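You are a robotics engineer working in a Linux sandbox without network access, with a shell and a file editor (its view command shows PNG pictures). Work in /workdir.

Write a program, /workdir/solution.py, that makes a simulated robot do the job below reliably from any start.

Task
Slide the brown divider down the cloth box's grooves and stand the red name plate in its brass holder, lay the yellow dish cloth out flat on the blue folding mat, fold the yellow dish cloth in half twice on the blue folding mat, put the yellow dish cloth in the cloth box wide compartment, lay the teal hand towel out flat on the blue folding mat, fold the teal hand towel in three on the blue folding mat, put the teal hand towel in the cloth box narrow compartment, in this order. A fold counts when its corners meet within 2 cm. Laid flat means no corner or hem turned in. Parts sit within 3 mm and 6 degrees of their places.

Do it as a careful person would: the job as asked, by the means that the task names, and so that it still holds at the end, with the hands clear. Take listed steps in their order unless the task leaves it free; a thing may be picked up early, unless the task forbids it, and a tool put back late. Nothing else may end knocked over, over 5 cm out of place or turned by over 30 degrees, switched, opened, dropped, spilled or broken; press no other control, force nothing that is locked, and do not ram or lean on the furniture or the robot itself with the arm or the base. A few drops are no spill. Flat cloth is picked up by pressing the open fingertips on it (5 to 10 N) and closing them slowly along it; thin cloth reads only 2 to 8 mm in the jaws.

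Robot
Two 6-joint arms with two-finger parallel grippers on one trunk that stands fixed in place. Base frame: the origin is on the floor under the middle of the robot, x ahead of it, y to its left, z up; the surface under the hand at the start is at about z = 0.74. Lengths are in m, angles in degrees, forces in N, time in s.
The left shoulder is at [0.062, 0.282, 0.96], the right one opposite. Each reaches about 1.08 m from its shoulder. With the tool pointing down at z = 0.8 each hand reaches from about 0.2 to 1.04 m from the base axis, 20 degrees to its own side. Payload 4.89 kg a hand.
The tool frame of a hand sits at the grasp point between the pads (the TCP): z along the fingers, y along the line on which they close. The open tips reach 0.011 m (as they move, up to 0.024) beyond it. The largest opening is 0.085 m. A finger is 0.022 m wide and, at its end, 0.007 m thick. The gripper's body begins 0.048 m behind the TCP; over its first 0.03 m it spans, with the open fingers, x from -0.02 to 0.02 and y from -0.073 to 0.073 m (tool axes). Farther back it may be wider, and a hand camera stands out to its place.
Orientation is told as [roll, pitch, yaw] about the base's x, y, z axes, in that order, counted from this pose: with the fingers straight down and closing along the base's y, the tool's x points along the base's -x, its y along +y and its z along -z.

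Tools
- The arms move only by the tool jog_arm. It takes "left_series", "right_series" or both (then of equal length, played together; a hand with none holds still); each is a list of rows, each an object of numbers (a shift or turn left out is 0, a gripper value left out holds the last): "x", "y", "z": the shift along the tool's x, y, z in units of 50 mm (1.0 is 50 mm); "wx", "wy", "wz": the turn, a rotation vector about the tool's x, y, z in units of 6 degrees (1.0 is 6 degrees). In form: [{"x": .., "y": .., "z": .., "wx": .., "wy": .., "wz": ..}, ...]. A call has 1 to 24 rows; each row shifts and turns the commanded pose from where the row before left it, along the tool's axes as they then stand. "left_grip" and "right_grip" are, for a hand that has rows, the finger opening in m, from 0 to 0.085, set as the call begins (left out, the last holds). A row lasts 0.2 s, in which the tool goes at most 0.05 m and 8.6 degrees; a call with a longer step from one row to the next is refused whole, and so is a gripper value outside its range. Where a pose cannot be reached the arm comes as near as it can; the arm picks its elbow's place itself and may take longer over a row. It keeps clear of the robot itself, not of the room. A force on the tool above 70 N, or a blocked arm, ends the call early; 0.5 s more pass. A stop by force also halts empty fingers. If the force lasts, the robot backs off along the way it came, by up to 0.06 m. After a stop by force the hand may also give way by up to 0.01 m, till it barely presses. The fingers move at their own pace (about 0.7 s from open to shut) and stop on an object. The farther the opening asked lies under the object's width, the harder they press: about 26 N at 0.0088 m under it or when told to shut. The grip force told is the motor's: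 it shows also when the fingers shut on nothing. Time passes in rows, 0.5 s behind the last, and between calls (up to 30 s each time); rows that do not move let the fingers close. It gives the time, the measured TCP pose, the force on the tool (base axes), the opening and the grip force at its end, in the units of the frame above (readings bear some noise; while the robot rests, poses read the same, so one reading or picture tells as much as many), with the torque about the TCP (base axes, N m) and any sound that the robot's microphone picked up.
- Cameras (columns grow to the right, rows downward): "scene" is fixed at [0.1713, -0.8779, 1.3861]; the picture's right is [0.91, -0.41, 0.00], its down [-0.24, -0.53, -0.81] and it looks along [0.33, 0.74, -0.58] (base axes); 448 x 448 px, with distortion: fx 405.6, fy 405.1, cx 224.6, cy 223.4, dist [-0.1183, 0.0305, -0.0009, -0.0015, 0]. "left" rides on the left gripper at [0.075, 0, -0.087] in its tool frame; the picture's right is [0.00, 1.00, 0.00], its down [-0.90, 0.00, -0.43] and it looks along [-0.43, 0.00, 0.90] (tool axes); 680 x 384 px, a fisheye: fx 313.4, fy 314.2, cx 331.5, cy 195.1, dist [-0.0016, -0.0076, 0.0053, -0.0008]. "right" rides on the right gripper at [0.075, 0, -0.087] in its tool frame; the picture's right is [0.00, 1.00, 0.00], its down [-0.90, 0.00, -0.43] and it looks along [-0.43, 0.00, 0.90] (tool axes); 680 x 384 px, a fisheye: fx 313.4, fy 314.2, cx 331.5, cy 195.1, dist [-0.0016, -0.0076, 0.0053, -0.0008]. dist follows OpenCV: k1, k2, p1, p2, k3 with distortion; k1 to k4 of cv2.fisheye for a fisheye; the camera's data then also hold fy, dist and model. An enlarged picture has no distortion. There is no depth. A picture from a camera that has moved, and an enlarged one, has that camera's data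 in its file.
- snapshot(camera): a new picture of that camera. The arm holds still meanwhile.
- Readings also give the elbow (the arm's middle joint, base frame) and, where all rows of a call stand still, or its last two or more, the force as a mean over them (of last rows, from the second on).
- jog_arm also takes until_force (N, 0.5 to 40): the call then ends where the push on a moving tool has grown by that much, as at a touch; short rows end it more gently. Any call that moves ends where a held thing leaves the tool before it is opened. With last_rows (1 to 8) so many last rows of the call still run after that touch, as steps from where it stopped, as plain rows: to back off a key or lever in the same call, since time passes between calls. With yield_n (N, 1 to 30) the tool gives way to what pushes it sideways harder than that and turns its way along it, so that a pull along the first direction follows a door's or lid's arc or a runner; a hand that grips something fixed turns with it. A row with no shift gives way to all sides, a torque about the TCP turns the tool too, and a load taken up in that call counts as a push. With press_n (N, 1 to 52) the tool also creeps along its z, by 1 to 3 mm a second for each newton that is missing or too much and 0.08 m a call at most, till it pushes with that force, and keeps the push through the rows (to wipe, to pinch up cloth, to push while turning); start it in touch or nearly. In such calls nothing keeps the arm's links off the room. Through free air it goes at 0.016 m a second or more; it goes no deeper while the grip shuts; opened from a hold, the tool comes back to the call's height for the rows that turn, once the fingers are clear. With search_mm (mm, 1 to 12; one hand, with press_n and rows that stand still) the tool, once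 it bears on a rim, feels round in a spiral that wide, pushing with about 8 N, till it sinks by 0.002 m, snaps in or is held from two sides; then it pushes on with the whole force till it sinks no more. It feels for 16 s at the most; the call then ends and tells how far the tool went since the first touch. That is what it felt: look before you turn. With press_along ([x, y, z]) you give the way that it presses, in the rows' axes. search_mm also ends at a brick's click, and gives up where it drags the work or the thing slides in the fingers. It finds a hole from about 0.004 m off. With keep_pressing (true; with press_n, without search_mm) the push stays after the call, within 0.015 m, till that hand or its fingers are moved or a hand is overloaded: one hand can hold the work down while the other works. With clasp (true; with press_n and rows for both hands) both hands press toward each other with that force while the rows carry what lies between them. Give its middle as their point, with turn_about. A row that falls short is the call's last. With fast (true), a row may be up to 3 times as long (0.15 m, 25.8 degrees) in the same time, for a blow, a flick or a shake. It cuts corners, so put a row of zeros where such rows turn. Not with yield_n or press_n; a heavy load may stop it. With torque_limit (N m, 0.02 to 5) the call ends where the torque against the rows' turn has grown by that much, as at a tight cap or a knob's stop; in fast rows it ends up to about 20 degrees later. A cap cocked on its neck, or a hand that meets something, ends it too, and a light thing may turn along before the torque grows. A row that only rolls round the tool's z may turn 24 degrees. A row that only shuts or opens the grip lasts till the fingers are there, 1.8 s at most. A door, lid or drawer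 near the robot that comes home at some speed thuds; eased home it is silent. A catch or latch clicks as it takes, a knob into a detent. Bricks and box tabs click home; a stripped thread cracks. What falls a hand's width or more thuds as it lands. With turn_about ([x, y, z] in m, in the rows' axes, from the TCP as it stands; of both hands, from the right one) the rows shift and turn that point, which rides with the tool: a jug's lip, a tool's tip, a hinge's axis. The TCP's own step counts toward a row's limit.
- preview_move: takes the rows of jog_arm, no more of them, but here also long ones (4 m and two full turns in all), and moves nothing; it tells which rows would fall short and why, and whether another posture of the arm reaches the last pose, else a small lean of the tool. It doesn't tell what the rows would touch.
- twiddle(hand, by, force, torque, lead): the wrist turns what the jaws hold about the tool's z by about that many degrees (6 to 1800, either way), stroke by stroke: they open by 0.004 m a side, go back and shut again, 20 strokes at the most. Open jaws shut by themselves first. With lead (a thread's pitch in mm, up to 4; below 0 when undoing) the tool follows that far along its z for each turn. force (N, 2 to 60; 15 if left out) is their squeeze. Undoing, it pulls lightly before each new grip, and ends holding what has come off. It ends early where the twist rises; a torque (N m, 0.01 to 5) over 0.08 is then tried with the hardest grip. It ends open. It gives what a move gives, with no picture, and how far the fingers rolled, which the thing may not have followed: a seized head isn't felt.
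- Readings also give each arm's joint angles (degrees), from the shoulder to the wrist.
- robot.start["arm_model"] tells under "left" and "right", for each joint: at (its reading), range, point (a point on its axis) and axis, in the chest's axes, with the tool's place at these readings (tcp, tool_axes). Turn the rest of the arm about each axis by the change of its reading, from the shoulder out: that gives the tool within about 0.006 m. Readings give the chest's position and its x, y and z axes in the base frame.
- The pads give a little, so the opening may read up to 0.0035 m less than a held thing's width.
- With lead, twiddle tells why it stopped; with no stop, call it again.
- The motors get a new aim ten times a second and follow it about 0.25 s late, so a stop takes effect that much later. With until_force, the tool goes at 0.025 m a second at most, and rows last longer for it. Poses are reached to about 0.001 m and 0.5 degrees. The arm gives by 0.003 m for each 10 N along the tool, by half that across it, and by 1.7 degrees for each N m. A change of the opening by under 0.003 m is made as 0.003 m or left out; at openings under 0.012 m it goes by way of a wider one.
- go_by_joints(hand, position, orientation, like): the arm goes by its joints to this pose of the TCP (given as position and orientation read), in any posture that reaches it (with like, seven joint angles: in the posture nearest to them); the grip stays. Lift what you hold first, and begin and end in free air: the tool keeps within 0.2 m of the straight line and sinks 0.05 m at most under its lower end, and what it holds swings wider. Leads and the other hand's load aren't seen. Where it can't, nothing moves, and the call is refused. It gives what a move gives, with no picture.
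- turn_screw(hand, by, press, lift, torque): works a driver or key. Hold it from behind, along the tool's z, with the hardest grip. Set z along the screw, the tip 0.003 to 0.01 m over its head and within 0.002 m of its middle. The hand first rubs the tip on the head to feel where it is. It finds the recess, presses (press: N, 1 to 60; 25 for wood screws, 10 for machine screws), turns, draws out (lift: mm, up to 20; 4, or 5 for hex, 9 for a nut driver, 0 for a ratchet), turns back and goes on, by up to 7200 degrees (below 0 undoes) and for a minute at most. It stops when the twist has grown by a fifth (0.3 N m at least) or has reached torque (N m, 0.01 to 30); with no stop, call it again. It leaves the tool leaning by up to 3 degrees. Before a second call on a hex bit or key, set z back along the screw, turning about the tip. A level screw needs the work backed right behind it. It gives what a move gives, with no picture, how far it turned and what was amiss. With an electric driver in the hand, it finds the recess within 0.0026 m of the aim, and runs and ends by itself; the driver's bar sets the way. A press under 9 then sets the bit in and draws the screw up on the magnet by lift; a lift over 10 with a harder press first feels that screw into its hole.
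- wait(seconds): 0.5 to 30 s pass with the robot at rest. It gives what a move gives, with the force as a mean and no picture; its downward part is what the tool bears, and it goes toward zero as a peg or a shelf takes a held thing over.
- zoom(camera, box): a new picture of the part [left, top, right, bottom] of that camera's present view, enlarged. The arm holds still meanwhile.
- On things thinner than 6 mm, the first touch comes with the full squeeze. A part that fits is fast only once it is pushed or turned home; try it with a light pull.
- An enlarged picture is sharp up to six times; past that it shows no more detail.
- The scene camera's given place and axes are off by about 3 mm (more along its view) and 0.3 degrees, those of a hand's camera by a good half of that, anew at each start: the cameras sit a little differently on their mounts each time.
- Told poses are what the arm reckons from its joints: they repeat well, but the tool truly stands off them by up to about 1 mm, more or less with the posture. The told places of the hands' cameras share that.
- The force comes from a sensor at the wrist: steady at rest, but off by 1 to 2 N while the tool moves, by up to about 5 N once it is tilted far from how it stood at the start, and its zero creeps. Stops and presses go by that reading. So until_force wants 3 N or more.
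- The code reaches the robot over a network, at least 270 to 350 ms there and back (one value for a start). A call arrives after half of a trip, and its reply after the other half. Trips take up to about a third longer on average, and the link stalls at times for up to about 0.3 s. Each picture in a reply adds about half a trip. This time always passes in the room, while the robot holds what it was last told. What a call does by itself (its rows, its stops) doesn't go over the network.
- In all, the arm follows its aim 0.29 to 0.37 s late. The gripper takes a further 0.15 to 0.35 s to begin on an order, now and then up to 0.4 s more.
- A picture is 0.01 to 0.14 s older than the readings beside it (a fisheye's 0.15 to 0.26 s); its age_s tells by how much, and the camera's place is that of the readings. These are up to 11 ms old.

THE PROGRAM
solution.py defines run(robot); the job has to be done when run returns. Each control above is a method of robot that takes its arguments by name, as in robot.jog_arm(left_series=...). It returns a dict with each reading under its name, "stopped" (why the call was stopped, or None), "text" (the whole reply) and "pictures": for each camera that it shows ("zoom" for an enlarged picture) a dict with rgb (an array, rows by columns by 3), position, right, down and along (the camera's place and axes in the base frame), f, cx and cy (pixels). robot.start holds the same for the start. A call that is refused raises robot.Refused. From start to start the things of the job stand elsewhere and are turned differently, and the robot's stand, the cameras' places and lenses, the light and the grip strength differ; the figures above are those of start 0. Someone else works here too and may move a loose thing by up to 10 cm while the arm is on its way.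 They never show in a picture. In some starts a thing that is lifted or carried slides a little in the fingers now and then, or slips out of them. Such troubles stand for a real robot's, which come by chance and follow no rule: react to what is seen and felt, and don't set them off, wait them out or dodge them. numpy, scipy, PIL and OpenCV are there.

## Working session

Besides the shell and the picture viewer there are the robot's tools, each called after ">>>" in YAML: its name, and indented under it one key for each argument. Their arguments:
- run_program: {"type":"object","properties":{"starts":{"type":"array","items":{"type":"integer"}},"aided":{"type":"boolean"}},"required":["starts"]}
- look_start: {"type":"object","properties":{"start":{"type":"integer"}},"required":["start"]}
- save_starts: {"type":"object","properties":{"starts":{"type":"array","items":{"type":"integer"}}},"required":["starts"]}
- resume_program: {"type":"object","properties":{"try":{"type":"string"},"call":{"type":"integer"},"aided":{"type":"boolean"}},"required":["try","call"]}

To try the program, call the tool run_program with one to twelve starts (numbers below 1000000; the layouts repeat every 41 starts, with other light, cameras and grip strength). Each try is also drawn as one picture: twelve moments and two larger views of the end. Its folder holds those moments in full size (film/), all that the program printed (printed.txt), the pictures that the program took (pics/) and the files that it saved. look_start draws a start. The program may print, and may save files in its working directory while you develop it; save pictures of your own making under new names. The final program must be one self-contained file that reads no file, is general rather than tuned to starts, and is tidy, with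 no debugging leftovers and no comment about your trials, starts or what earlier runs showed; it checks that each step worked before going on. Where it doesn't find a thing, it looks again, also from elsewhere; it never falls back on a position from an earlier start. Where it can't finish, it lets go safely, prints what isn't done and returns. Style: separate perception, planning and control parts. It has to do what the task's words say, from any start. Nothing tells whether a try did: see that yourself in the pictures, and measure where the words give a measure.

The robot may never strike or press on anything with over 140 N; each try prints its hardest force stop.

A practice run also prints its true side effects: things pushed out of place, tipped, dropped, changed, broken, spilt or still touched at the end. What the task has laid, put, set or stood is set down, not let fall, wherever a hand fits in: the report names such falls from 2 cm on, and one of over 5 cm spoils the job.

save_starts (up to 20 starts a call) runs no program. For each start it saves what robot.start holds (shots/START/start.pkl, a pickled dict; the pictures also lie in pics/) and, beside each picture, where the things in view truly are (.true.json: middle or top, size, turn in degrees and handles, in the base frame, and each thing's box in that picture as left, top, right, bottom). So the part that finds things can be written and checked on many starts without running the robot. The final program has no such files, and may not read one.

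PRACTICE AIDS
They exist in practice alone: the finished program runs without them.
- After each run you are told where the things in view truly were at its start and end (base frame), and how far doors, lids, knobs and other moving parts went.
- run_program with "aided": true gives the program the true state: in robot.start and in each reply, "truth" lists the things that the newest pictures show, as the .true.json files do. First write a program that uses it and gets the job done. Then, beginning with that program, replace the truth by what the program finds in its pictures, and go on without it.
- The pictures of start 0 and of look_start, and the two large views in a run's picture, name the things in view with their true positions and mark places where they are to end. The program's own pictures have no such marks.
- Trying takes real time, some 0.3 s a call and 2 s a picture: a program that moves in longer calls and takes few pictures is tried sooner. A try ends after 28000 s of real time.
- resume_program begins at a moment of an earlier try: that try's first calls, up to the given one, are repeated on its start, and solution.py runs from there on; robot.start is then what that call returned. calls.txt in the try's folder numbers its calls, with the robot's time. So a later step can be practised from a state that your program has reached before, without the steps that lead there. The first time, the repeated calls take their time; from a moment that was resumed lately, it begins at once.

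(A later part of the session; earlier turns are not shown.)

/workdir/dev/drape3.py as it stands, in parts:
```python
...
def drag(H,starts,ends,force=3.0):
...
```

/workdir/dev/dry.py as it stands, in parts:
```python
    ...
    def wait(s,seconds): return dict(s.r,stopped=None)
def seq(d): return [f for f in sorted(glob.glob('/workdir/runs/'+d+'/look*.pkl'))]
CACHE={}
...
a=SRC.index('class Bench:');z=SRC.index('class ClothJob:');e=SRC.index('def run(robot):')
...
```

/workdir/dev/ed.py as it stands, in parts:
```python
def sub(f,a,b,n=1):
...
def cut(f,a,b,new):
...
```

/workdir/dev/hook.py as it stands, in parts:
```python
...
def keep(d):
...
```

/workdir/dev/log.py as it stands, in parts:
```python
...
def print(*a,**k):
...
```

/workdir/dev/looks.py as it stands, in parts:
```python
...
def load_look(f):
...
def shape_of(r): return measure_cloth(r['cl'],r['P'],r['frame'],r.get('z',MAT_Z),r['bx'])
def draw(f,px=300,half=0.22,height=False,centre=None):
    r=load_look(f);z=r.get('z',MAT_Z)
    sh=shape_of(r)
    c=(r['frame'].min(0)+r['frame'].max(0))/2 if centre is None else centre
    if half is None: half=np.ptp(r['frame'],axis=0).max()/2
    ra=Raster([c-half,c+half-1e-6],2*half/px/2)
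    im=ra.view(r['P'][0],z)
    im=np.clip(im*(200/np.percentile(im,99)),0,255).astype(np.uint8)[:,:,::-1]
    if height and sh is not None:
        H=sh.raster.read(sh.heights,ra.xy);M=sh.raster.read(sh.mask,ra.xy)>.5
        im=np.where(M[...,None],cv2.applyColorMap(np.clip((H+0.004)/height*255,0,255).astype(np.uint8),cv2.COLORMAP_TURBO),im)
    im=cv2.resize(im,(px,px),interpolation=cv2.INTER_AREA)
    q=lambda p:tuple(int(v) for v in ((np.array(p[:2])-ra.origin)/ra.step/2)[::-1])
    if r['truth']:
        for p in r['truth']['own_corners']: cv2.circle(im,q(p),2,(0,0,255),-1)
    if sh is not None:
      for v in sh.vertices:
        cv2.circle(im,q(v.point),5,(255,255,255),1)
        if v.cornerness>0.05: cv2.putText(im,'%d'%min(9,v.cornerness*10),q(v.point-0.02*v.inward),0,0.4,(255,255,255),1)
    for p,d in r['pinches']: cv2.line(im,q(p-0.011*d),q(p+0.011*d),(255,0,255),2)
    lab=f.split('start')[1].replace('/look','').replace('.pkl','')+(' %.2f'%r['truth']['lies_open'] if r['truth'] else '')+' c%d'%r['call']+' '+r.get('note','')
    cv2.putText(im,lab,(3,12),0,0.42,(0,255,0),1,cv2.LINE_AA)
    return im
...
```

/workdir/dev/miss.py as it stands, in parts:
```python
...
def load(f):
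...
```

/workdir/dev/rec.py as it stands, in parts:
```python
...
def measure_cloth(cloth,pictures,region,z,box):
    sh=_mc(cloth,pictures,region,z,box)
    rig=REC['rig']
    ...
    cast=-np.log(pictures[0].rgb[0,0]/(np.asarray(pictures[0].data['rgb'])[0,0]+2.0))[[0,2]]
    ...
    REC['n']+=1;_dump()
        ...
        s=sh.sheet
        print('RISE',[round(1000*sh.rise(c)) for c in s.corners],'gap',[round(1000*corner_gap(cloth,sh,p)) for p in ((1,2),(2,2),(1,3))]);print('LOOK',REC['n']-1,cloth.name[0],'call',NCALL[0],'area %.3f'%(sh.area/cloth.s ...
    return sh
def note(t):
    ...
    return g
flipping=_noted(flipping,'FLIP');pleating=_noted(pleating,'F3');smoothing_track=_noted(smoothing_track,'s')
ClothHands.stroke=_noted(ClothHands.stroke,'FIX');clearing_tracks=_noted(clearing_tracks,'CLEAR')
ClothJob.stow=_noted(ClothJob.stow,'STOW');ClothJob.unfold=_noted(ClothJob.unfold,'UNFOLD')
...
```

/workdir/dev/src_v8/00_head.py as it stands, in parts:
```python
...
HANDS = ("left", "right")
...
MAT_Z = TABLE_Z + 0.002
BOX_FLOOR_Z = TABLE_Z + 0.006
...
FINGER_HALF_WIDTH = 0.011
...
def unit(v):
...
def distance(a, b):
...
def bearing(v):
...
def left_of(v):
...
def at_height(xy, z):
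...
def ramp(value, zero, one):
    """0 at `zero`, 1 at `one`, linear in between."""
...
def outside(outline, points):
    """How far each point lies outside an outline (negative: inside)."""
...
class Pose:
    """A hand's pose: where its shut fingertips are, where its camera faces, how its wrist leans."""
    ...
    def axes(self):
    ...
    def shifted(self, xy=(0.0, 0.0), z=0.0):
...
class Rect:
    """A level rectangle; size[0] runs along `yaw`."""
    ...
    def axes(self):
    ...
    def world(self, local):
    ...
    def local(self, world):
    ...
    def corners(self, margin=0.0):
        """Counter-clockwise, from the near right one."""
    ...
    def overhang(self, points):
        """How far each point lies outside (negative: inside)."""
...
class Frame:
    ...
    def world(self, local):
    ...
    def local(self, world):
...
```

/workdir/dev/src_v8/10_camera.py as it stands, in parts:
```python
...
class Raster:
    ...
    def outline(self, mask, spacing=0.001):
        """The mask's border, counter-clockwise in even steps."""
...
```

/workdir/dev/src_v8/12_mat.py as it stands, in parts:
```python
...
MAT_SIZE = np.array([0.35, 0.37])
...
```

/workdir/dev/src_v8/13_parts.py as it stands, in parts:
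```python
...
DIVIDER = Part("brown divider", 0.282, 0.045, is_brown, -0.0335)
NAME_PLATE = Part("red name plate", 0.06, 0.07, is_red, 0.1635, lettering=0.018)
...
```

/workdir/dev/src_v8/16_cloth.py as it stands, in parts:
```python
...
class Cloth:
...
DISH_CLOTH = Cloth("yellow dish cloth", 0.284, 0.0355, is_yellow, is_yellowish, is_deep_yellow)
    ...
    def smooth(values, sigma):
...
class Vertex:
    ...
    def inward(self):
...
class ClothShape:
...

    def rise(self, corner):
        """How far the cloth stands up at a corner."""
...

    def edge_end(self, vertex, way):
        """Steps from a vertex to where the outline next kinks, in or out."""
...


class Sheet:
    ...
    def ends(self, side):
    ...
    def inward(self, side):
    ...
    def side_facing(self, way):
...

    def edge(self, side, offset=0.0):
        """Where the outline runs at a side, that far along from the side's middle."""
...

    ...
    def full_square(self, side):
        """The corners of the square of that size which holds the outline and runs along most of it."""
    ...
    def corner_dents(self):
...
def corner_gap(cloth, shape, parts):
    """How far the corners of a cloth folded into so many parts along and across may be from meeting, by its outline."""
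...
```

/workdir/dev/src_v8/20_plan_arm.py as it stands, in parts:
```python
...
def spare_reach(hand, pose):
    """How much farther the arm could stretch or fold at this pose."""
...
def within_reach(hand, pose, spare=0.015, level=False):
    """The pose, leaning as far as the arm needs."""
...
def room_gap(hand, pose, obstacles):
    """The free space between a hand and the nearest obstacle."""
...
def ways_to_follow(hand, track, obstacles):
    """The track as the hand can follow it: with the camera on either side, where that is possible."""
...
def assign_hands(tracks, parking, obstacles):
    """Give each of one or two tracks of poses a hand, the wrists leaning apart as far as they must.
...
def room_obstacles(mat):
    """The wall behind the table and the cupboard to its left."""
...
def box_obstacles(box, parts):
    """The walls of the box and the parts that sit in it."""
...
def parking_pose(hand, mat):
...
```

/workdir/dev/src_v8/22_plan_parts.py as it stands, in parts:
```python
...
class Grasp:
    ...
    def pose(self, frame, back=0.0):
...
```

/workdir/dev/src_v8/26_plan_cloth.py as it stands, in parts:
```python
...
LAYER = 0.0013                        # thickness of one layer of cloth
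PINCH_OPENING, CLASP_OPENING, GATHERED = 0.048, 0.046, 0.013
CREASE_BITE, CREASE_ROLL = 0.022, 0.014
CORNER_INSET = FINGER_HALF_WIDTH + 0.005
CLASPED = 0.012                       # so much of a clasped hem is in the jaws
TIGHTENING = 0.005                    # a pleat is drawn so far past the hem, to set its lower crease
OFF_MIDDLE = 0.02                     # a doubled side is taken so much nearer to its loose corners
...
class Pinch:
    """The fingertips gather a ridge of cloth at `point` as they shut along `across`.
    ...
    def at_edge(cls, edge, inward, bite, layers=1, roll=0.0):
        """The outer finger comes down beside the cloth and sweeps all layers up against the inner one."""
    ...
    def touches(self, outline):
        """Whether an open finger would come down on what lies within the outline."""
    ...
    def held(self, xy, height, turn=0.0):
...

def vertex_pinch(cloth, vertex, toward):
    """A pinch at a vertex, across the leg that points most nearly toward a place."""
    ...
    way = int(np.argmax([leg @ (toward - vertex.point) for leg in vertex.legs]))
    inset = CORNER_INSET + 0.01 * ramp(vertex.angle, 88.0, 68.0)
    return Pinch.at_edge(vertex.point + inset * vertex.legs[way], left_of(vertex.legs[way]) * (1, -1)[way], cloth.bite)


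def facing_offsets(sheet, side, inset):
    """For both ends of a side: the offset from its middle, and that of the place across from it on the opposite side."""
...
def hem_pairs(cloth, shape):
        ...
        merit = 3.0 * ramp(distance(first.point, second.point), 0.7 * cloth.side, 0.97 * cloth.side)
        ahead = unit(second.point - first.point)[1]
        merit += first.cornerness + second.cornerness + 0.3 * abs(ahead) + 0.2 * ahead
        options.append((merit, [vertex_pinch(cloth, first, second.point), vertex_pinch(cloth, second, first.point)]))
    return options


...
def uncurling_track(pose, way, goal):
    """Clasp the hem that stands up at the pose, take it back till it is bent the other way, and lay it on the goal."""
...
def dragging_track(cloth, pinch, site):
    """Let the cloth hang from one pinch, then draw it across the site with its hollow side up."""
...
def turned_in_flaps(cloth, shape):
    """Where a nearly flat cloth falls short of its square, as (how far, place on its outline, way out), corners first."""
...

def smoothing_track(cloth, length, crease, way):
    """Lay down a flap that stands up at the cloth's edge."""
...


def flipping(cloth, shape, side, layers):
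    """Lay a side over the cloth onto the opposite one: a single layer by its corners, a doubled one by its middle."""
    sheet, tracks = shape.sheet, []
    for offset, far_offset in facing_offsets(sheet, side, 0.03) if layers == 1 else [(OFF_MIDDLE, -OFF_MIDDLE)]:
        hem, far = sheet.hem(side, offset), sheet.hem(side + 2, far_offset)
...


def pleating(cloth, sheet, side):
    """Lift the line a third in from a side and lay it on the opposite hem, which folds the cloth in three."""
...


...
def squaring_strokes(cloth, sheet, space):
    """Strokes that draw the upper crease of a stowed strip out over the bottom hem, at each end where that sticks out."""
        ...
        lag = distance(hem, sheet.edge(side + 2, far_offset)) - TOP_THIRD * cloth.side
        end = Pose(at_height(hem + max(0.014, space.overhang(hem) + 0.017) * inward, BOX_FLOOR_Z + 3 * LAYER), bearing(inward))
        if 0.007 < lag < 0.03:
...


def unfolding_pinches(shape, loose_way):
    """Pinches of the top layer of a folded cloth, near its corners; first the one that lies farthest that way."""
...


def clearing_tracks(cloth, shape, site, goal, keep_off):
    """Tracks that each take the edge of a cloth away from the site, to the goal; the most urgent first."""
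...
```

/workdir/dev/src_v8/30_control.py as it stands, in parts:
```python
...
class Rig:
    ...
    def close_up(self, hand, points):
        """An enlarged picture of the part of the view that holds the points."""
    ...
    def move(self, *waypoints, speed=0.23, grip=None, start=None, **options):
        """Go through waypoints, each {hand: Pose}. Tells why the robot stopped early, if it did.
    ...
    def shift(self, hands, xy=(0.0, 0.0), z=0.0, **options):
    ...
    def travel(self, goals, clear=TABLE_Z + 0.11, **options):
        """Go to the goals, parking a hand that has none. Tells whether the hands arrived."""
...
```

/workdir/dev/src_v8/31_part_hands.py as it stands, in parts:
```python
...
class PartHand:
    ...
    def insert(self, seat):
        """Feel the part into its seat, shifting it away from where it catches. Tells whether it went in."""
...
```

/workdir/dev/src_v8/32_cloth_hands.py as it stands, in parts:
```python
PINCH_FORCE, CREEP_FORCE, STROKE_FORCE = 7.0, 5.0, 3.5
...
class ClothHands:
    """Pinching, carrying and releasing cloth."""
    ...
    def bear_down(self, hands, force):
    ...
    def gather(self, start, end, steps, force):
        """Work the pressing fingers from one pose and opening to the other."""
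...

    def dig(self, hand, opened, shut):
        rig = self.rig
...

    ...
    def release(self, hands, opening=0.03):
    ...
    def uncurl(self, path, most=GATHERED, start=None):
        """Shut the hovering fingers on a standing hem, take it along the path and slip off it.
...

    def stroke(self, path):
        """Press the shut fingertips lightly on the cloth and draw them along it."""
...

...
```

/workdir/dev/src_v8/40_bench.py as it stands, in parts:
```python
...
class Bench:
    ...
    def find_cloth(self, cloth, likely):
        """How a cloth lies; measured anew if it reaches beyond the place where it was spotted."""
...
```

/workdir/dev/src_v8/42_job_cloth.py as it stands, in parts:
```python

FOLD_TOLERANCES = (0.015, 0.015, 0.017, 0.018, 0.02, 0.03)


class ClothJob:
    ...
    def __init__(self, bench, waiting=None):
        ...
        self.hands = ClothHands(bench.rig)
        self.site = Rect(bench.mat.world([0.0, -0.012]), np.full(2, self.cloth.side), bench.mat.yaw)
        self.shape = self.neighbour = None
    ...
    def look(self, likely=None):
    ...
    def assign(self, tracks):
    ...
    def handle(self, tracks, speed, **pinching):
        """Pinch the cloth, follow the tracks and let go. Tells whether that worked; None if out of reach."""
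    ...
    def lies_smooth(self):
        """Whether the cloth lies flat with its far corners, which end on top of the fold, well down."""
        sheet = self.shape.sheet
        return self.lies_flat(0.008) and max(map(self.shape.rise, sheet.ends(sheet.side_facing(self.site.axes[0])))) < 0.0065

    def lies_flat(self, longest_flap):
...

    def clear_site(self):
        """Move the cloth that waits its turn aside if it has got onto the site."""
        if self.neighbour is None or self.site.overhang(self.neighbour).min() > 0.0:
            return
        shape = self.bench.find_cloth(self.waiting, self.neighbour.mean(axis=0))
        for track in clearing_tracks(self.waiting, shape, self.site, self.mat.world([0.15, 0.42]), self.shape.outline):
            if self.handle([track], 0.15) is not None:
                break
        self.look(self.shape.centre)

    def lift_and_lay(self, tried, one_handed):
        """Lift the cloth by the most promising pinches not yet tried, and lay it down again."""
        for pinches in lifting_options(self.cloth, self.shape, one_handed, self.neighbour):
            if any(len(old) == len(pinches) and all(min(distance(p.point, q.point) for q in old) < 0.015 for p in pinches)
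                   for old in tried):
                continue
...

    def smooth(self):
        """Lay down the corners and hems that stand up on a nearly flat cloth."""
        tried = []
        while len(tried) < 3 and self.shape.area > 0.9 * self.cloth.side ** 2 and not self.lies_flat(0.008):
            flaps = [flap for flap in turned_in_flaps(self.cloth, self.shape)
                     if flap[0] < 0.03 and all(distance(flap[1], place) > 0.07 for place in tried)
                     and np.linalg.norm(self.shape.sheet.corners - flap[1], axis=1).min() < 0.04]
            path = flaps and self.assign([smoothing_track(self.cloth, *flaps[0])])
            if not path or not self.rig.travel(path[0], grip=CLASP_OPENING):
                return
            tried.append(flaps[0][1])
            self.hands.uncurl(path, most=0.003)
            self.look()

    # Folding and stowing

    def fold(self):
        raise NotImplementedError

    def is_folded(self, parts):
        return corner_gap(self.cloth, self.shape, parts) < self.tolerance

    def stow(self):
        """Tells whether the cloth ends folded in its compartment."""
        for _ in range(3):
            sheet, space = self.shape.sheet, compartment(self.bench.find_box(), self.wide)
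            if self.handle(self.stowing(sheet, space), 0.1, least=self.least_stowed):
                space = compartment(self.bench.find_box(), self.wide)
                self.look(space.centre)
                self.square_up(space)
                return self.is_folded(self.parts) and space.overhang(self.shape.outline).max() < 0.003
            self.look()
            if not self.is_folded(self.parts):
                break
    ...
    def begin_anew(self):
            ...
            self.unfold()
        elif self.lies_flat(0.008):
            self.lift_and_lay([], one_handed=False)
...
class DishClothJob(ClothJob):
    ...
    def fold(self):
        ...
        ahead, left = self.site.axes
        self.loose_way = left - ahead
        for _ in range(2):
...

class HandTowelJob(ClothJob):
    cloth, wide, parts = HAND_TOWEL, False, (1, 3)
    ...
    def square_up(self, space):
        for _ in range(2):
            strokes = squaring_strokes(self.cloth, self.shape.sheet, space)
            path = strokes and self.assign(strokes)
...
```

```bash
cd /workdir && diff -r src dev/src_v8 && echo same; sed -n 1,150p src/20_plan_arm.py
```

```text
same

# =============================================================================
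# Planning: reach, clearance and viewpoints
# =============================================================================

ARM_BASE = {"left": np.array([0.06, 0.42, 0.96]), "right": np.array([0.06, -0.42, 0.96])}
UPPER_ARM, FOREARM, ARM_FOLDED = 0.425, 0.392, 0.165
WRIST_ACROSS, WRIST_AHEAD, WRIST_TO_TCP = 0.127, 0.100, 0.242
WRIST_RANGE, MOST_FIRST_LEAN = 171.0, 19.0
HAND_CLEARANCE, ROOM_CLEARANCE = 0.022, 0.003


def arm_plane(hand, pose):
    """The bearing of the arm's plane, and the distance and height of the forearm's end in it."""
    fingers = pose.axes[:, 2]
    wrist = pose.tip - (TIP_REACH + WRIST_TO_TCP) * fingers - ARM_BASE[hand]
    span = max(np.hypot(wrist[0], wrist[1]), 1.01 * WRIST_ACROSS)
    azimuth = bearing(wrist) + SIDE[hand] * np.degrees(np.arcsin(WRIST_ACROSS / span))
    ahead = unit([-fingers[2], fingers[:2] @ direction(azimuth)])
    return azimuth, np.array([np.sqrt(span ** 2 - WRIST_ACROSS ** 2), wrist[2]]) - WRIST_AHEAD * ahead


def spare_reach(hand, pose):
    """How much farther the arm could stretch or fold at this pose."""
    stretch = np.linalg.norm(arm_plane(hand, pose)[1])
    return min(UPPER_ARM + FOREARM - stretch, stretch - ARM_FOLDED)


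def easing_way(hand, pose):
    """The level direction in which the wrist gains spare reach."""
    return unit((ARM_BASE[hand] - pose.tip)[:2]) * np.sign(np.linalg.norm(arm_plane(hand, pose)[1]) - UPPER_ARM)


def wrist_turn(hand, pose):
    """The angle of the arm's last joint at this pose."""
    azimuth, axes = arm_plane(hand, pose)[0], pose.axes
    ahead = np.cross(axes[:, 2], at_height(direction(azimuth + 90.0), 0.0))
    return wrap(bearing(-ahead @ axes), around=pose.yaw - azimuth)


def sideways(pose, way):
    """The part of a level vector along which the hand can lean with both fingertips staying level."""
    return direction(pose.yaw) * np.clip(2.0 * direction(pose.yaw) @ way, -1.0, 1.0)


def within_reach(hand, pose, spare=0.015, level=False):
    """The pose, leaning as far as the arm needs."""
    way = sideways(pose, easing_way(hand, pose)) if level else easing_way(hand, pose)
    for _ in range(50):
        if spare_reach(hand, pose) >= spare:
            break
        pose = replace(pose, lean=pose.lean + way)
    return pose


@dataclass
class Obstacle:
    footprint: Rect
    top: float


def hand_spheres(hand, pose):
    """Centres and radii of spheres that cover the fingers, gripper, camera, wrist and forearm."""
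    half = pose.opening / 2
    parts = [(0, 0, z, 0.041) for z in (-0.095, -0.135, -0.175, -0.22, -0.262)] + [(0.081, 0, -0.1, 0.03)]
    for side in (1, -1):
        parts += [(0, side * (half + 0.002), 0.015, 0.009), (0, side * (half + 0.004), -0.004, 0.012),
                  (0, side * (half + 0.02), -0.027, 0.016), (0, side * (0.046 + 0.2 * half), -0.061, 0.019)]
    parts = np.array(parts)
    azimuth, end = arm_plane(hand, pose)
    length = np.linalg.norm(end)
    along = (length ** 2 + UPPER_ARM ** 2 - FOREARM ** 2) / (2 * length)
    elbow = along * unit(end) + np.sqrt(max(UPPER_ARM ** 2 - along ** 2, 0.0)) * left_of(unit(end))
    elbow, end = (ARM_BASE[hand] + at_height(point[0] * direction(azimuth), point[1]) for point in (elbow, end))
    bend = end + at_height(WRIST_ACROSS * direction(azimuth - 90.0 * SIDE[hand]), 0.0)
    wrist = pose.tcp - WRIST_TO_TCP * pose.axes[:, 2]
    links = np.vstack([(wrist + bend) / 2, np.linspace(1.15 * bend - 0.15 * end, end, 3), np.linspace(end, elbow, 6)[1:]])
    return (np.vstack([pose.tcp + parts[:, :3] @ pose.axes.T, links]),
            np.r_[parts[:, 3], np.full(len(links) - 1, 0.043), 0.06])


def hand_gap(poses):
    """The free space between the two hands."""
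    if len(poses) < 2:
        return np.inf
    (first, first_radii), (second, second_radii) = (hand_spheres(h, p) for h, p in poses.items())
    return np.min(np.linalg.norm(first[:, None] - second, axis=2) - first_radii[:, None] - second_radii)


def room_gap(hand, pose, obstacles):
    """The free space between a hand and the nearest obstacle."""
    centres, radii = hand_spheres(hand, pose)
    gap = np.inf
    for obstacle in obstacles:
        outside = np.column_stack([np.abs(obstacle.footprint.local(centres)) - obstacle.footprint.size / 2,
                                   centres[:, 2] - obstacle.top])
        gap = min(gap, np.min(np.linalg.norm(outside.clip(0), axis=1) - radii))
    return gap


def ways_to_follow(hand, track, obstacles):
    """The track as the hand can follow it: with the camera on either side, where that is possible."""
    track = [within_reach(hand, pose, spare=0.008, level=pose.opening > 0.0) for pose in track]
    if any(spare_reach(hand, pose) < 0.0 for pose in track):
        return []
    wrist = np.array([wrist_turn(hand, pose) for pose in track])
    ways = [[replace(pose, yaw=pose.yaw + turn) for pose in track]
            for turn in np.arange(-540.0, 541.0, 180.0) if np.abs(wrist + turn).max() < WRIST_RANGE]
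    return [way for way in ways if all(room_gap(hand, pose, obstacles) >= ROOM_CLEARANCE for pose in way)]


def assign_hands(tracks, parking, obstacles):
    """Give each of one or two tracks of poses a hand, the wrists leaning apart as far as they must.

    Returns the waypoints, each {hand: Pose} in the tracks' order; or None if the hands have no room.
    """
    apart = [unit((first.tip - last.tip)[:2]) for first, last in zip(tracks[0], tracks[-1])]
    options = []
    for hands in (HANDS, HANDS[::-1]):
        if any(SIDE[hands[0]] * way[1] < -0.35 for way in apart):
            continue
        for lean in (0.0, 6.0, 12.0, 18.0) if len(tracks) == 2 else (0.0,):
            ways = [ways_to_follow(hand, [replace(p, lean=p.lean + lean * sideways(p, sign * a))
                                          for p, a in zip(track, apart)], obstacles)
                    for hand, track, sign in zip(hands, tracks, (1, -1))]
            for choice in product(*ways):
                path = [dict(zip(hands, poses)) for poses in zip(*choice)]
                gap = min(hand_gap({**parking, **poses}) for poses in path)
                tilts = [[distance(p.lean, q.lean) for p, q in zip(way, track)] for way, track in zip(choice, tracks)]
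                turn = sum(abs(way[0].yaw) for way in choice)
                if gap >= HAND_CLEARANCE and max(tilt[0] for tilt in tilts) <= MOST_FIRST_LEAN:
                    options.append((sum(3 * tilt[0] + max(tilt) for tilt in tilts) - 100 * min(gap, 0.06) - gap + turn / 200, path))
            if options and options[-1][0] < 4 * lean:
                break
    return min(options, key=lambda option: option[0])[1] if options else None


def route(starts, goals, clear, obstacles):
    """Waypoints from starts to goals, the fingertips above `clear` and the hands apart on the way."""
    def raised(poses, aside=(0.0, 0.0)):
        poses = {hand: pose.at(max(pose.tip[2], clear)) for hand, pose in poses.items()}
        for hand, way in zip(HANDS, aside):
            if way:
                poses[hand] = replace(poses[hand].shifted((0.0, SIDE[hand] * way)), lean=np.zeros(2))
        return {hand: within_reach(hand, pose, spare=0.004) for hand, pose in poses.items()}

    def margin(poses):
        return min(hand_gap(poses) - HAND_CLEARANCE, *(room_gap(h, p, obstacles) - 0.01 for h, p in poses.items()))

    enough = min(0.005, margin(raised(starts)) - 0.003, margin(raised(goals)) - 0.003)
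```

```bash
cd /workdir && dev/build.sh && grep -n "def box_obstacles" -A14 src/22_plan_parts.py; grep -n "def room_obstacles" -A10 src/*.py; grep -n "^BOX_\|^MAT_SIZE" src/*.py; cat > dev/np1.py <<'EOF'
import sys,glob,pickle,re;sys.path.insert(0,'/workdir/dev')
from looks import *
def env(r):
    box=r['bx'];mat=Rect(box.centre-[0.0075,-0.35],MAT_SIZE,0.)
    return mat,room_obstacles(mat)+box_obstacles(box,[DIVIDER,NAME_PLATE]),{h:parking_pose(h,mat) for h in HANDS}
if __name__=='__main__':
  for f in ['38/look_07','39/look_09']:
    r=load_look('runs/075_start%s.pkl'%f);sh=shape_of(r);mat,ob,pk=env(r)
    print(f,mat.local(sh.sheet.corners).round(3).tolist())
    for t in flipping(DISH_CLOTH,sh,sh.sheet.side_facing(np.array([0,-1.])),1):
        for h in HANDS: print(h,len(ways_to_follow(h,t,ob)),[round(1000*room_gap(h,within_reach(h,p,0.008,p.opening>0),ob)) for p in t])
    for dy in (0,.003,.006,.01,.015):
        print(dy,assign_hands([[p.shifted((0,dy)) for p in t] for t in flipping(DISH_CLOTH,sh,sh.sheet.side_facing(np.array([0,-1.])),1)],pk,ob) is not None)
    print('mirror',assign_hands(flipping(DISH_CLOTH,sh,sh.sheet.side_facing(np.array([0,1.])),1),pk,ob) is not None)
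  for f in ['35/look_06','37/look_05','35/look_18']:
    r=load_look('runs/075_start%s.pkl'%f);sh=shape_of(r);mat,ob,pk=env(r)
    site=Rect(mat.world([0,-0.012]),np.full(2,.284),0.)
    t=dragging_track(DISH_CLOTH,unfolding_pinches(sh,np.array([-1,1.]))[0],site)
    for h in HANDS: print(f,h,len(ways_to_follow(h,t,ob)),[round(1000*room_gap(h,within_reach(h,p,0.008,p.opening>0),ob)) for p in t],[round(1000*spare_reach(h,p)) for p in t])
EOF
python3 dev/np1.py
```

```text
built
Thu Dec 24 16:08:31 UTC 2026
src/20_plan_arm.py:211:def room_obstacles(mat):
src/20_plan_arm.py-212-    """The wall behind the table and the cupboard to its left."""
src/20_plan_arm.py-213-    return [Obstacle(Rect(mat.world(centre), np.array(size), 0.0), 2.0)
src/20_plan_arm.py-214-            for centre, size in (((0.6, 0.0), (0.4, 3.0)), ((0.3, 0.835), (0.8, 0.6)))]
src/20_plan_arm.py-215-
src/20_plan_arm.py-216-
src/20_plan_arm.py-217-def box_obstacles(box, parts):
src/20_plan_arm.py-218-    """The walls of the box and the parts that sit in it."""
src/20_plan_arm.py-219-    walls = [Rect(box.world(way * (box.size - BOX_WALL) / 2), np.where(way, BOX_WALL, box.size), box.yaw)
src/20_plan_arm.py-220-             for way in np.array([[1, 0], [-1, 0], [0, 1], [0, -1]])]
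src/20_plan_arm.py-221-    return ([Obstacle(wall, BOX_RIM_Z) for wall in walls]
src/00_head.py:22:BOX_FLOOR_Z = TABLE_Z + 0.006
src/12_mat.py:7:MAT_SIZE = np.array([0.35, 0.37])
src/13_parts.py:5:BOX_SIZE, BOX_WALL, BOX_RIM_Z = np.array([0.312, 0.296]), 0.006, TABLE_Z + 0.036
38/look_07 [[-0.139, -0.181], [0.149, -0.148], [0.109, 0.135], [-0.17, 0.107]]
left 0 [1, 1, 1, 16, 128, 175, 219, 228, 232, 231, 226, 209, 203, 188, 171, 162]
right 0 [1, 1, 1, 16, 128, 175, 219, 227, 227, 231, 226, 209, 241, 264, 280, 263]
left 2 [14, 11, 11, 37, 146, 194, 192, 184, 184, 176, 170, 163, 144, 129, 109, 98]
right 1 [15, 12, 12, 38, 146, 194, 205, 207, 207, 206, 205, 204, 208, 211, 219, 225]
0 False
0.003 False
0.006 False
0.01 False
0.015 True
mirror True
39/look_09 [[-0.15, -0.152], [0.137, -0.175], [0.162, 0.108], [-0.113, 0.131]]
left 1 [13, 10, 10, 36, 144, 192, 229, 220, 220, 211, 204, 196, 175, 157, 136, 124]
right 2 [13, 10, 10, 36, 144, 192, 225, 232, 232, 249, 244, 228, 260, 283, 257, 240]
left 0 [4, 2, 2, 18, 130, 167, 160, 159, 159, 159, 160, 161, 155, 146, 130, 119]
right 0 [4, 2, 2, 18, 130, 167, 160, 159, 159, 159, 160, 161, 158, 156, 153, 151]
0 False
0.003 False
0.006 False
0.01 True
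0.015 True
mirror True
35/look_06 left 0 [201, 201, 201, 201, 203, 149, 149, 78, 39, 14, 28, 55, 61, 58, 49, 37, -2, 0] [222, 221, 221, 221, 280, 249, 283, 230, 209, 197, 197, 181, 169, 159, 127, 105, 80, 63]
35/look_06 right 0 [234, 232, 232, 232, 334, 292, 292, 78, 39, 14, 28, 55, 61, 58, 49, 37, -2, 0] [303, 303, 303, 303, 257, 89, 115, 252, 231, 223, 223, 220, 214, 204, 193, 183, 168, 166]
37/look_05 left 0 [206, 206, 206, 206, 206, 138, 139, 78, 39, 14, 28, 55, 61, 58, 49, 37, -2, 2] [294, 293, 293, 293, 308, 200, 231, 163, 141, 130, 130, 113, 102, 92, 60, 38, 13, -4]
37/look_05 right 0 [234, 230, 230, 230, 325, 292, 292, 78, 39, 14, 28, 55, 61, 58, 49, 37, -2, 0] [318, 317, 317, 317, 286, 96, 122, 266, 249, 243, 243, 241, 237, 228, 222, 215, 205, 204]
35/look_18 left 0 [209, 209, 209, 209, 210, 149, 149, 78, 39, 14, 28, 55, 61, 58, 49, 37, -2, 0] [219, 218, 218, 218, 277, 249, 283, 230, 209, 197, 197, 181, 169, 159, 127, 105, 80, 63]
35/look_18 right 0 [231, 229, 229, 229, 332, 292, 292, 78, 39, 14, 28, 55, 61, 58, 49, 37, -2, 0] [316, 317, 317, 317, 270, 89, 115, 252, 231, 223, 223, 220, 214, 204, 193, 183, 168, 166]
```

```bash
cd /workdir && cat dev/ed.py && cat > /tmp/e1.py <<'EOF'
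import sys;sys.path.insert(0,'/workdir/dev')
from ed import *
P='26_plan_cloth.py';J='42_job_cloth.py'
sub(P,'''CORNER_INSET = FINGER_HALF_WIDTH + 0.005
''','''CORNER_INSET, HEM_INSET = FINGER_HALF_WIDTH + 0.005, 0.028
''')
sub(P,'''def vertex_pinch(cloth, vertex, toward):''','''def vertex_pinch(cloth, vertex, toward, inset=CORNER_INSET):''')
sub(P,'''    inset = CORNER_INSET + 0.01 * ramp(vertex.angle, 88.0, 68.0)
''','''    inset += 0.01 * ramp(vertex.angle, 88.0, 68.0)
''')
sub(P,'''        ahead = unit(second.point - first.point)[1]
        merit += first.cornerness + second.cornerness + 0.3 * abs(ahead) + 0.2 * ahead
        options.append((merit, [vertex_pinch(cloth, first, second.point), vertex_pinch(cloth, second, first.point)]))
''','''        merit += sum(vertex.cornerness + 0.4 * ramp(shape.rise(vertex.point), 0.008, 0.002) for vertex in (first, second))
        merit += 0.3 * abs(unit(second.point - first.point)[0])
        options.append((merit, [vertex_pinch(cloth, first, second.point, HEM_INSET),
                                vertex_pinch(cloth, second, first.point, HEM_INSET)]))
''')
EOF
python3 /tmp/e1.py; git diff --stat 2>/dev/null; grep -n HEM_INSET src/*.py; cat dev/tr.py | head -40
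```

```text
def sub(f,a,b,n=1):
    f='/workdir/src/'+f;s=open(f).read();assert a in s,(f,a);open(f,'w').write(s.replace(a,b) if n==0 else s.replace(a,b,n))
def cut(f,a,b,new):
    "replace from marker a up to (not including) marker b (None: to the end)"
    f='/workdir/src/'+f;s=open(f).read();i=s.index(a);j=len(s) if b is None else s.index(b,i+1);open(f,'w').write(s[:i]+new+s[j:])
src/26_plan_cloth.py:8:CORNER_INSET, HEM_INSET = FINGER_HALF_WIDTH + 0.005, 0.028
src/26_plan_cloth.py:121:        options.append((merit, [vertex_pinch(cloth, first, second.point, HEM_INSET),
src/26_plan_cloth.py:122:                                vertex_pinch(cloth, second, first.point, HEM_INSET)]))
# transitions between looks, from the logs
import sys,re,ast,glob,pickle
import numpy as np
def looks(p):
    out=[]
    for l in open(p+'/log.txt'):
        if l.startswith('LOOK'):
            m=re.match(r'LOOK (\d+) (\w) call (\d+) area ([\d.]+) len \[(.*?)\] cd \[(.*?)\] sd \[(.*?)\] (.*)',l)
            try: t=ast.literal_eval(m[8])
            except Exception: t=None
            f=lambda s:np.array([float(x) for x in s.split()])
            out.append(dict(run=p.split('/')[-1].replace('_start',':'),n=int(m[1]),c=m[2],call=int(m[3]),area=float(m[4]),len=f(m[5]),cd=f(m[6]),sd=f(m[7]),t=t,notes=[],file=p+'/look_%02d.pkl'%int(m[1])))
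        elif l.startswith('NOTE') and out and 'LOOSE' not in l: out[-1]['notes'].append(l[5:].strip())
    return out
def ordered(t):
    c=np.array(t[0])*1000;c[:,2]-=742;m=c[:,:2].mean(0)
    return c[np.argsort(np.arctan2(*(c[:,:2]-m).T[::-1]))]
def desc(L):
    if not L['t']: return '?'
    c=ordered(L['t']);s={'y':284,'t':245}[L['c']]
    d=[np.linalg.norm(c[k,:2]-c[(k+1)%4,:2])-s for k in range(4)]+[np.linalg.norm(c[k,:2]-c[k+2,:2])-s*2**.5 for k in (0,1)]
    return '%.2f z[%s] d[%s] cd[%s]'%(L['t'][1],' '.join('%2d'%z for z in c[:,2].round()),' '.join('%2d'%-round(x) for x in d),' '.join('%2d'%x for x in L['cd']))
if __name__=='__main__':
    rows=[]
    for p in sorted(sum((glob.glob(a) for a in sys.argv[2:]),[])):
        Ls=looks(p)
        for a,b in zip(Ls,Ls[1:]):
            n=[x for x in a['notes'] if x!='!NOPATH']
            if a['c']!=b['c'] or not n or b['area']<0.88: continue
            kind='S' if n[0]=='s' and len(n)==2 else 'L' if '/' in n[-1] else 'O'
            if kind!=sys.argv[1]: continue
            if kind=='L':
                r=pickle.load(open(a['file'],'rb'));P=np.array([q[0] for q in r['pinches']]);c=(r['frame'].min(0)+r['frame'].max(0))/2;v=P.mean(0)-c
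                hem=('far' if v[0]>0 else 'near') if abs(v[0])>abs(v[1]) else 'side'
                rows.append((hem if a['area']>.66 else 'heap',a['run'],a['n'],'%.2f'%a['area'],' '.join(n[-2:]).replace('l','').replace('r',''),desc(b)))
            else: rows.append((n[-1][1:],a['run'],a['n'],desc(a),'>',desc(b)))
    for r in sorted(rows): print(*r)
```

```bash
cd /workdir && cat > /tmp/e2.py <<'EOF'
import sys;sys.path.insert(0,'/workdir/dev')
from ed import *
P='26_plan_cloth.py';J='42_job_cloth.py';H='32_cloth_hands.py';V='16_cloth.py'
cut(P,'def smoothing_track','def flipping','''def smoothing_track(cloth, length, crease, way, ground=MAT_Z):
    """Lay down a flap that stands up at the cloth's edge."""
    border = crease + length * way
    clasp = Pose(at_height(border - max(length, cloth.bite / 2) * way, ground + 0.004), bearing(way) + 90.0)
    return uncurling_track(clasp, way, border)


def stroking_track(start, shift, z):
    """Press on the cloth at a place and draw it along."""
    end = Pose(at_height(start + shift, z), bearing(shift))
    return [end.shifted(-shift, 0.006), end, end.shifted(z=0.03)]


def tautening_strokes(cloth, sheet):
    """Strokes that draw out the corners of a wrinkled cloth which fall farthest short of its square."""
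    square = sheet.full_square(cloth.side)
    lags = [(corner, min(square - corner, key=np.linalg.norm)) for corner in sheet.corners]
    return [stroking_track(corner + 0.04 * unit(sheet.centre - corner), lag + 0.002 * unit(lag), MAT_Z + 3 * LAYER)
            for corner, lag in sorted(lags, key=lambda lag: -np.linalg.norm(lag[1]))[:2] if np.linalg.norm(lag) > 0.006]


''')
cut(P,'''        end = Pose(at_height(hem + max(0.014''','def unfolding_pinches','''        end, shift = hem + max(0.014, space.overhang(hem) + 0.017) * inward, -(lag + 0.002) * inward
        if 0.007 < lag < 0.03:
            tracks.append(stroking_track(end - shift, shift, BOX_FLOOR_Z + 3 * LAYER))
    return tracks


''')
cut(P,'def clearing_tracks',None,'''def clearing_tracks(cloth, shape, other, goal):
    """Tracks that each take a cloth by its edge to the goal, first those that begin nearest to the other cloth."""
    nearest = 25 * np.argsort(outside(other.outline, shape.outline[::25]))
    pinches = [Pinch.at_edge(shape.outline[k], shape.inward[k], cloth.bite) for k in nearest]
    return [pinch.poses + [pinch.held(xy, z) for xy, z in ((pinch.point, 0.1), ((pinch.point + goal) / 2, 0.15), (goal, 0.04), (goal, 0.012))]
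            for pinch in pinches if not pinch.touches(other.outline)]
''')
cut(J,'    def clear_site','    def lift_and_lay','''    def clear_site(self):
        """Move the cloth that waits its turn off the site; where the two touch, draw them apart with both hands."""
        if self.neighbour is None or self.site.overhang(self.neighbour).min() > 0.0:
            return
        intruder = self.bench.find_cloth(self.waiting, self.neighbour.mean(axis=0))
        away = clearing_tracks(self.waiting, intruder, self.shape, self.mat.world([0.12, 0.42]))
        back = clearing_tracks(self.cloth, self.shape, intruder, self.site.world([0.0, -0.08]))
        touching = outside(intruder.outline, self.shape.outline[::3]).min() < 0.006
        choices = list(product(away[:6], back[:6] if touching else [])) + [[track] for track in away]
        path = next(filter(None, map(self.assign, choices)), None)
        if path:
            self.hands.drag(path)
            self.look(self.shape.centre)

''')
sub(H,'''    def stroke(self, path):''','''    def drag(self, path):
        """Pinch the cloth and take it along the path, whether or not all of it follows."""
        for poses in self.pinch(path) or []:
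            self.rig.move(poses, speed=0.12)
        self.release(path[0])

    def stroke(self, path):''')
cut(J,'    def smooth(self)','    # Folding and stowing','''    def smooth(self):
        """Lay down the corners that stand up on a nearly flat cloth, and draw its wrinkles out."""
        tried, rounds = [], 0
        while rounds < 2 and self.shape.area > 0.9 * self.cloth.side ** 2 and not self.lies_flat(0.009):
            sheet = self.shape.sheet
            ears = [ear for ear in sheet.corners[sheet.corner_dents > 0.009] if all(distance(ear, place) > 0.07 for place in tried)]
            flaps = [flap for flap in turned_in_flaps(self.cloth, self.shape)
                     if flap[0] < 0.03 and any(distance(ear, flap[1]) < 0.04 for ear in ears)]
            if flaps:
                tried.append(flaps[0][1])
                moved = self.lay_down(smoothing_track(self.cloth, *flaps[0]))
            else:
                rounds += 1
                moved = sheet.corner_dents.max() < 0.013 and sum(self.stroke([track]) for track in tautening_strokes(self.cloth, sheet))
            if moved:
                self.look()

    def lay_down(self, track):
        """Clasp a flap that stands up and lay it down. Tells whether that was within reach."""
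        path = self.assign([track])
        if not path or not self.rig.travel(path[0], grip=CLASP_OPENING):
            return False
        self.hands.uncurl(path, most=0.003)
        return True

    def stroke(self, tracks):
        """Stroke the cloth. Tells whether that was within reach."""
        path = tracks and self.assign(tracks)
        if path:
            self.hands.stroke(path)
        return bool(path)

''')
cut(J,'''            strokes = squaring_strokes''',None,'''            if self.stroke(squaring_strokes(self.cloth, self.shape.sheet, space)):
                self.look(space.centre)
''')
sub(J,'bench.mat.world([0.0, -0.012])','bench.mat.world([0.0, -0.004])')
sub(J,'''        return self.lies_flat(0.008) and max(map(self.shape.rise, sheet.ends(sheet.side_facing(self.site.axes[0])))) < 0.0065''',
'''        return self.lies_flat(0.01) and max(map(self.shape.rise, sheet.ends(sheet.side_facing(self.site.axes[0])))) < 0.0075''')
sub(J,'''        elif self.lies_flat(0.008):''','''        elif self.lies_smooth():''')
sub(J,'''    def is_folded(self, parts):
        return corner_gap(self.cloth, self.shape, parts) < self.tolerance
''','''    def is_folded(self, parts, leeway=0.0):
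        return corner_gap(self.cloth, self.shape, parts) < self.tolerance + leeway
''')
sub(J,'''                return self.is_folded(self.parts) and space''','''                return self.is_folded(self.parts, PINCH_MARK) and space''')
sub(J,'''0.02, 0.03)
''','''0.02, 0.03)
PINCH_MARK = 0.009                    # what the dent that stowing leaves in the outline adds to its corner gap
''')
cut(J,'''        self.loose_way = left - ahead''','''class HandTowelJob''','''        way = left if self.assign(self.flip_tracks(-left, 1)) else -left
        self.loose_way = way - ahead
        for _ in range(2):
            if self.lies_flat(0.013):
                self.flip(-way, layers=1)
        for _ in range(2):
            if self.is_folded((1, 2), 0.003):
                self.flip(ahead, layers=2)
        for _ in range(2):
            if self.is_folded(self.parts, 0.01) and not self.top_corner_is_down():
                self.lay_down(topping_track(self.cloth, self.shape, self.loose_way, -ahead))
                self.look()
        return self.is_folded(self.parts) and self.top_corner_is_down()

    def top_corner_is_down(self):
        return self.shape.peak(self.shape.sheet.corner_toward(self.loose_way)) < self.tolerance + 0.003

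    def flip_tracks(self, facing, layers):
        return flipping(self.cloth, self.shape, self.shape.sheet.side_facing(facing), layers, self.loose_way)

    def flip(self, facing, layers):
        """Lay the side that faces that way over the cloth."""
        self.handle(self.flip_tracks(facing, layers), 0.15)
        self.look()


''')
sub(P,'''def flipping(cloth, shape, side, layers):''','''def flipping(cloth, shape, side, layers, loose_way):''')
sub(P,'''    for offset, far_offset in facing_offsets(sheet, side, 0.03) if layers == 1 else [(OFF_MIDDLE, -OFF_MIDDLE)]:''',
'''    aside = np.copysign(OFF_MIDDLE, -left_of(sheet.inward(side)) @ loose_way)
    for offset, far_offset in facing_offsets(sheet, side, 0.03) if layers == 1 else [(aside, -aside)]:''')
sub(P,'''def pleating(''','''def topping_track(cloth, shape, loose_way, facing):
    """Lay down the top one of the loose corners of a cloth folded in four, which stands up on the side that faces that way."""
    corner, way = shape.sheet.corner_toward(loose_way), -shape.sheet.inward(shape.sheet.side_facing(facing))
    border = corner + np.copysign(CORNER_INSET, left_of(way) @ -loose_way) * left_of(way)
    return smoothing_track(cloth, 0.0, border, way, MAT_Z + 0.006)


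def pleating(''')
sub(V,'''    def edge(self, side, offset=0.0):''','''    def corner_toward(self, way):
        return self.corners[np.argmax(self.corners @ way)]

    def edge(self, side, offset=0.0):''')
cut(V,'    def rise(self','    def edge_end','''    def peak(self, corner, reach=0.012, share=90):
        """How high the cloth stands at a corner."""
        distances = np.linalg.norm(self.raster.xy[self.mask] - corner, axis=1)
        return float(np.percentile(self.heights[self.mask][distances < distances.min() + reach], share))

    def rise(self, corner):
        """How far a corner stands up over the rest of the cloth."""
        return self.peak(corner, 0.02, 85) - float(np.median(self.heights[self.mask]))

''')
EOF
python3 /tmp/e2.py && sed -i "s/clearing_tracks=_noted(clearing_tracks,'CLEAR')/ClothHands.drag=_noted(ClothHands.drag,'CLEAR');topping_track=_noted(topping_track,'TOP')/; s/^flipping=_noted(flipping,'FLIP');/DishClothJob.flip=_noted(DishClothJob.flip,'FLIP');/; s/print('RISE',\[round(1000\*sh.rise(c)) for c in s.corners\],/print('RISE',[round(1000*sh.rise(c)) for c in s.corners],'peak',[round(1000*sh.peak(c)) for c in s.corners],/" dev/rec.py && dev/build.sh && python3 dev/dry.py 1 | head -4; cat > dev/pk.py <<'EOF'
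import sys,glob,pickle,re;sys.path.insert(0,'/workdir/dev')
from looks import *
for d in sys.argv[1:]:
    fs=sorted(glob.glob(d+'/look*.pkl'))
    for k,f in enumerate(fs[:-1]):
        r=pickle.load(open(f,'rb'))
        if r['cloth'][0]=='y' and 'FLIP' in r['note'] and '/' not in r['note'] and 'NOPATH' not in r['note']:
            o=[]
            for g in fs[k+1:k+3]:
                q=load_look(g);sh=shape_of(q)
                if not q['truth'] or sh is None: continue
                c=np.array(q['truth']['own_corners']);cc=sh.sheet.corner_toward(c.mean(0)[:2]-sh.centre)
                o.append('Q%.0f/%.0f top%.0f peak%.0f gap%.0f %s'%(1000*max(distance(a,b) for a in c for b in c),1000*max(distance(a[:2],b[:2]) for a in c for b in c),1000*(c[:,2].max()-q['z']),1000*sh.peak(cc),1000*corner_gap(DISH_CLOTH,sh,(2,2)),q['note'][:16]))
            print(d[5:],r['note'].replace('LOOSE ',''),' | '.join(o))
EOF
python3 dev/pk.py runs/07[245]*
```

```text
built
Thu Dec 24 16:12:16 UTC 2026
072_start22 0 done 88
072_start63 0 the yellow dish cloth does not lie flat 402
072_start16 0 done 55
072_start21 0 the teal hand towel does not lie neatly folded in its compartment 644
072_start22 FLIP l4.8 l2.4  Q17/8 top18 peak17 gap10 STOW r5.6  | Q16/6 top17 peak15 gap9 
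072_start58 FLIP l6.0 l2.3  Q12/10 top11 peak12 gap9 STOW r6.5  | Q14/7 top14 peak14 gap9 
074_start17 FLIP l3.6 l2.3  Q22/22 top8 peak7 gap15 STOW r6.5  | Q18/18 top9 peak8 gap17 
074_start3 FLIP l3.6 l2.5  Q26/19 top21 peak19 gap21 STOW r10.1  | Q55/55 top1 peak33 gap117 
074_start48 FLIP l5.3 l2.3  Q21/18 top18 peak15 gap22 STOW r6.1  | Q22/16 top18 peak13 gap35 
074_start63 FLIP l4.8 l2.4  Q17/6 top17 peak15 gap8 STOW r6.4  | Q14/7 top15 peak18 gap10 
075_start30 FLIP l2.7 l3.2  Q32/24 top23 peak10 gap29 STOW r6.8  | Q28/18 top24 peak21 gap55 UNFOLD !NOPATH r
075_start31 FLIP l6.1 l2.5  Q23/12 top22 peak24 gap16 STOW r7.2  | Q23/13 top23 peak19 gap8 
075_start33 FLIP l3.9 l2.7  Q38/28 top27 peak24 gap26 STOW r8.2  | Q23/14 top20 peak18 gap16 
075_start35 FLIP l11.2 l2.0  Q195/195 top7 peak8 gap132 UNFOLD !NOPATH l | Q238/238 top20 peak5 gap241 l3.1/r2.7 l1.7/r
075_start36 FLIP l4.0 l2.4  Q28/10 top29 peak28 gap24 STOW r6.8  | Q31/9 top31 peak29 gap27 
075_start37 FLIP l4.8 l2.4  Q20/16 top13 peak15 gap17 UNFOLD !NOPATH r | Q201/201 top4 peak11 gap134 l9.6/r2.4 l2.4/r
075_start37 FLIP l6.0 l3.2  Q10/10 top14 peak18 gap12 STOW r4.8  | Q15/15 top7 peak14 gap37 
075_start38 FLIP l6.9 l2.8  Q16/8 top17 peak18 gap11 STOW r6.0  | Q18/8 top18 peak16 gap19 
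075_start39 FLIP l6.8 l2.4  Q12/10 top12 peak13 gap9 STOW r5.6  | Q10/7 top11 peak15 gap10 
075_start40 FLIP l6.7 l2.2  Q7/7 top8 peak18 gap10 STOW r6.3  | Q9/8 top8 peak11 gap23 
```

```bash
cd /workdir && cat > /tmp/e3.py <<'EOF'
import sys;sys.path.insert(0,'/workdir/dev')
from ed import *
P='26_plan_cloth.py';J='42_job_cloth.py';H='32_cloth_hands.py';V='16_cloth.py'
sub(J,'< self.tolerance + 0.003\n','< self.tolerance + 0.0045\n')
sub(P,'''def flipping(''','''def precreasing(cloth, sheet, side, loose_way):
    """Raise a ridge behind a flat hem where it will be pinched for the second fold, so that both layers gather there."""
    inward = sheet.inward(side)
    hem = sheet.hem(side, np.copysign(cloth.side / 4 + OFF_MIDDLE, -left_of(inward) @ loose_way))
    return [Pinch(hem + (cloth.bite - 0.005) * inward, inward, cloth.bite - 0.006, one_sided=True).poses]


def flipping(''')
sub(H,'''    def dig(self''','''    def precrease(self, path):
        """Gather a ridge as a pinch does, and spread it out again."""
        hovering, _, opened, shut = path
        if self.rig.travel(hovering, grip={hand: pose.opening for hand, pose in opened.items()}):
            self.bear_down(opened, CREEP_FORCE)
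            self.gather(opened, shut, 2, CREEP_FORCE)
            self.gather(shut, opened, 2, CREEP_FORCE)
            self.rig.shift(opened, z=0.025, speed=0.06)

    def dig(self''')
sub(J,'''        self.loose_way = way - ahead
''','''        self.loose_way = way - ahead
        path = self.assign(precreasing(self.cloth, self.shape.sheet, self.shape.sheet.side_facing(ahead), self.loose_way))
        if path:
            self.hands.precrease(path)
''')
EOF
python3 /tmp/e3.py; cat >> dev/rec.py <<'EOF'
_pc=ClothHands.precrease
def _pc2(self,path):
    note('PRE');_pc(self,path);h=list(path[0])[0];t=path[0][h].tip
    keep(self.rig.close_up(h,t+0.05*np.array([[1,1,0],[1,-1,0],[-1,1,0],[-1,-1,0]])).data)
ClothHands.precrease=_pc2
EOF
dev/build.sh && python3 dev/dry.py 1 | head -4; python3 dev/keys.py 560 17:Y 3:Y 33:Y 36:Y 30:Y 35:Y 19:Y 23:Y 38:Y 39:Y 37:Y 6:Y; dev/b.sh dev/_keys.py dev/one.py
```

```text
built
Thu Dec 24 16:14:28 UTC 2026
072_start22 0 done 97
072_start63 0 the yellow dish cloth does not lie flat 410
072_start16 0 done 55
072_start21 0 the teal hand towel does not lie neatly folded in its compartment 644
[17, 3, 33, 36, 30, 35, 19, 23, 38, 39, 37, 6]
built
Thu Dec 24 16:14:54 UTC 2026
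```

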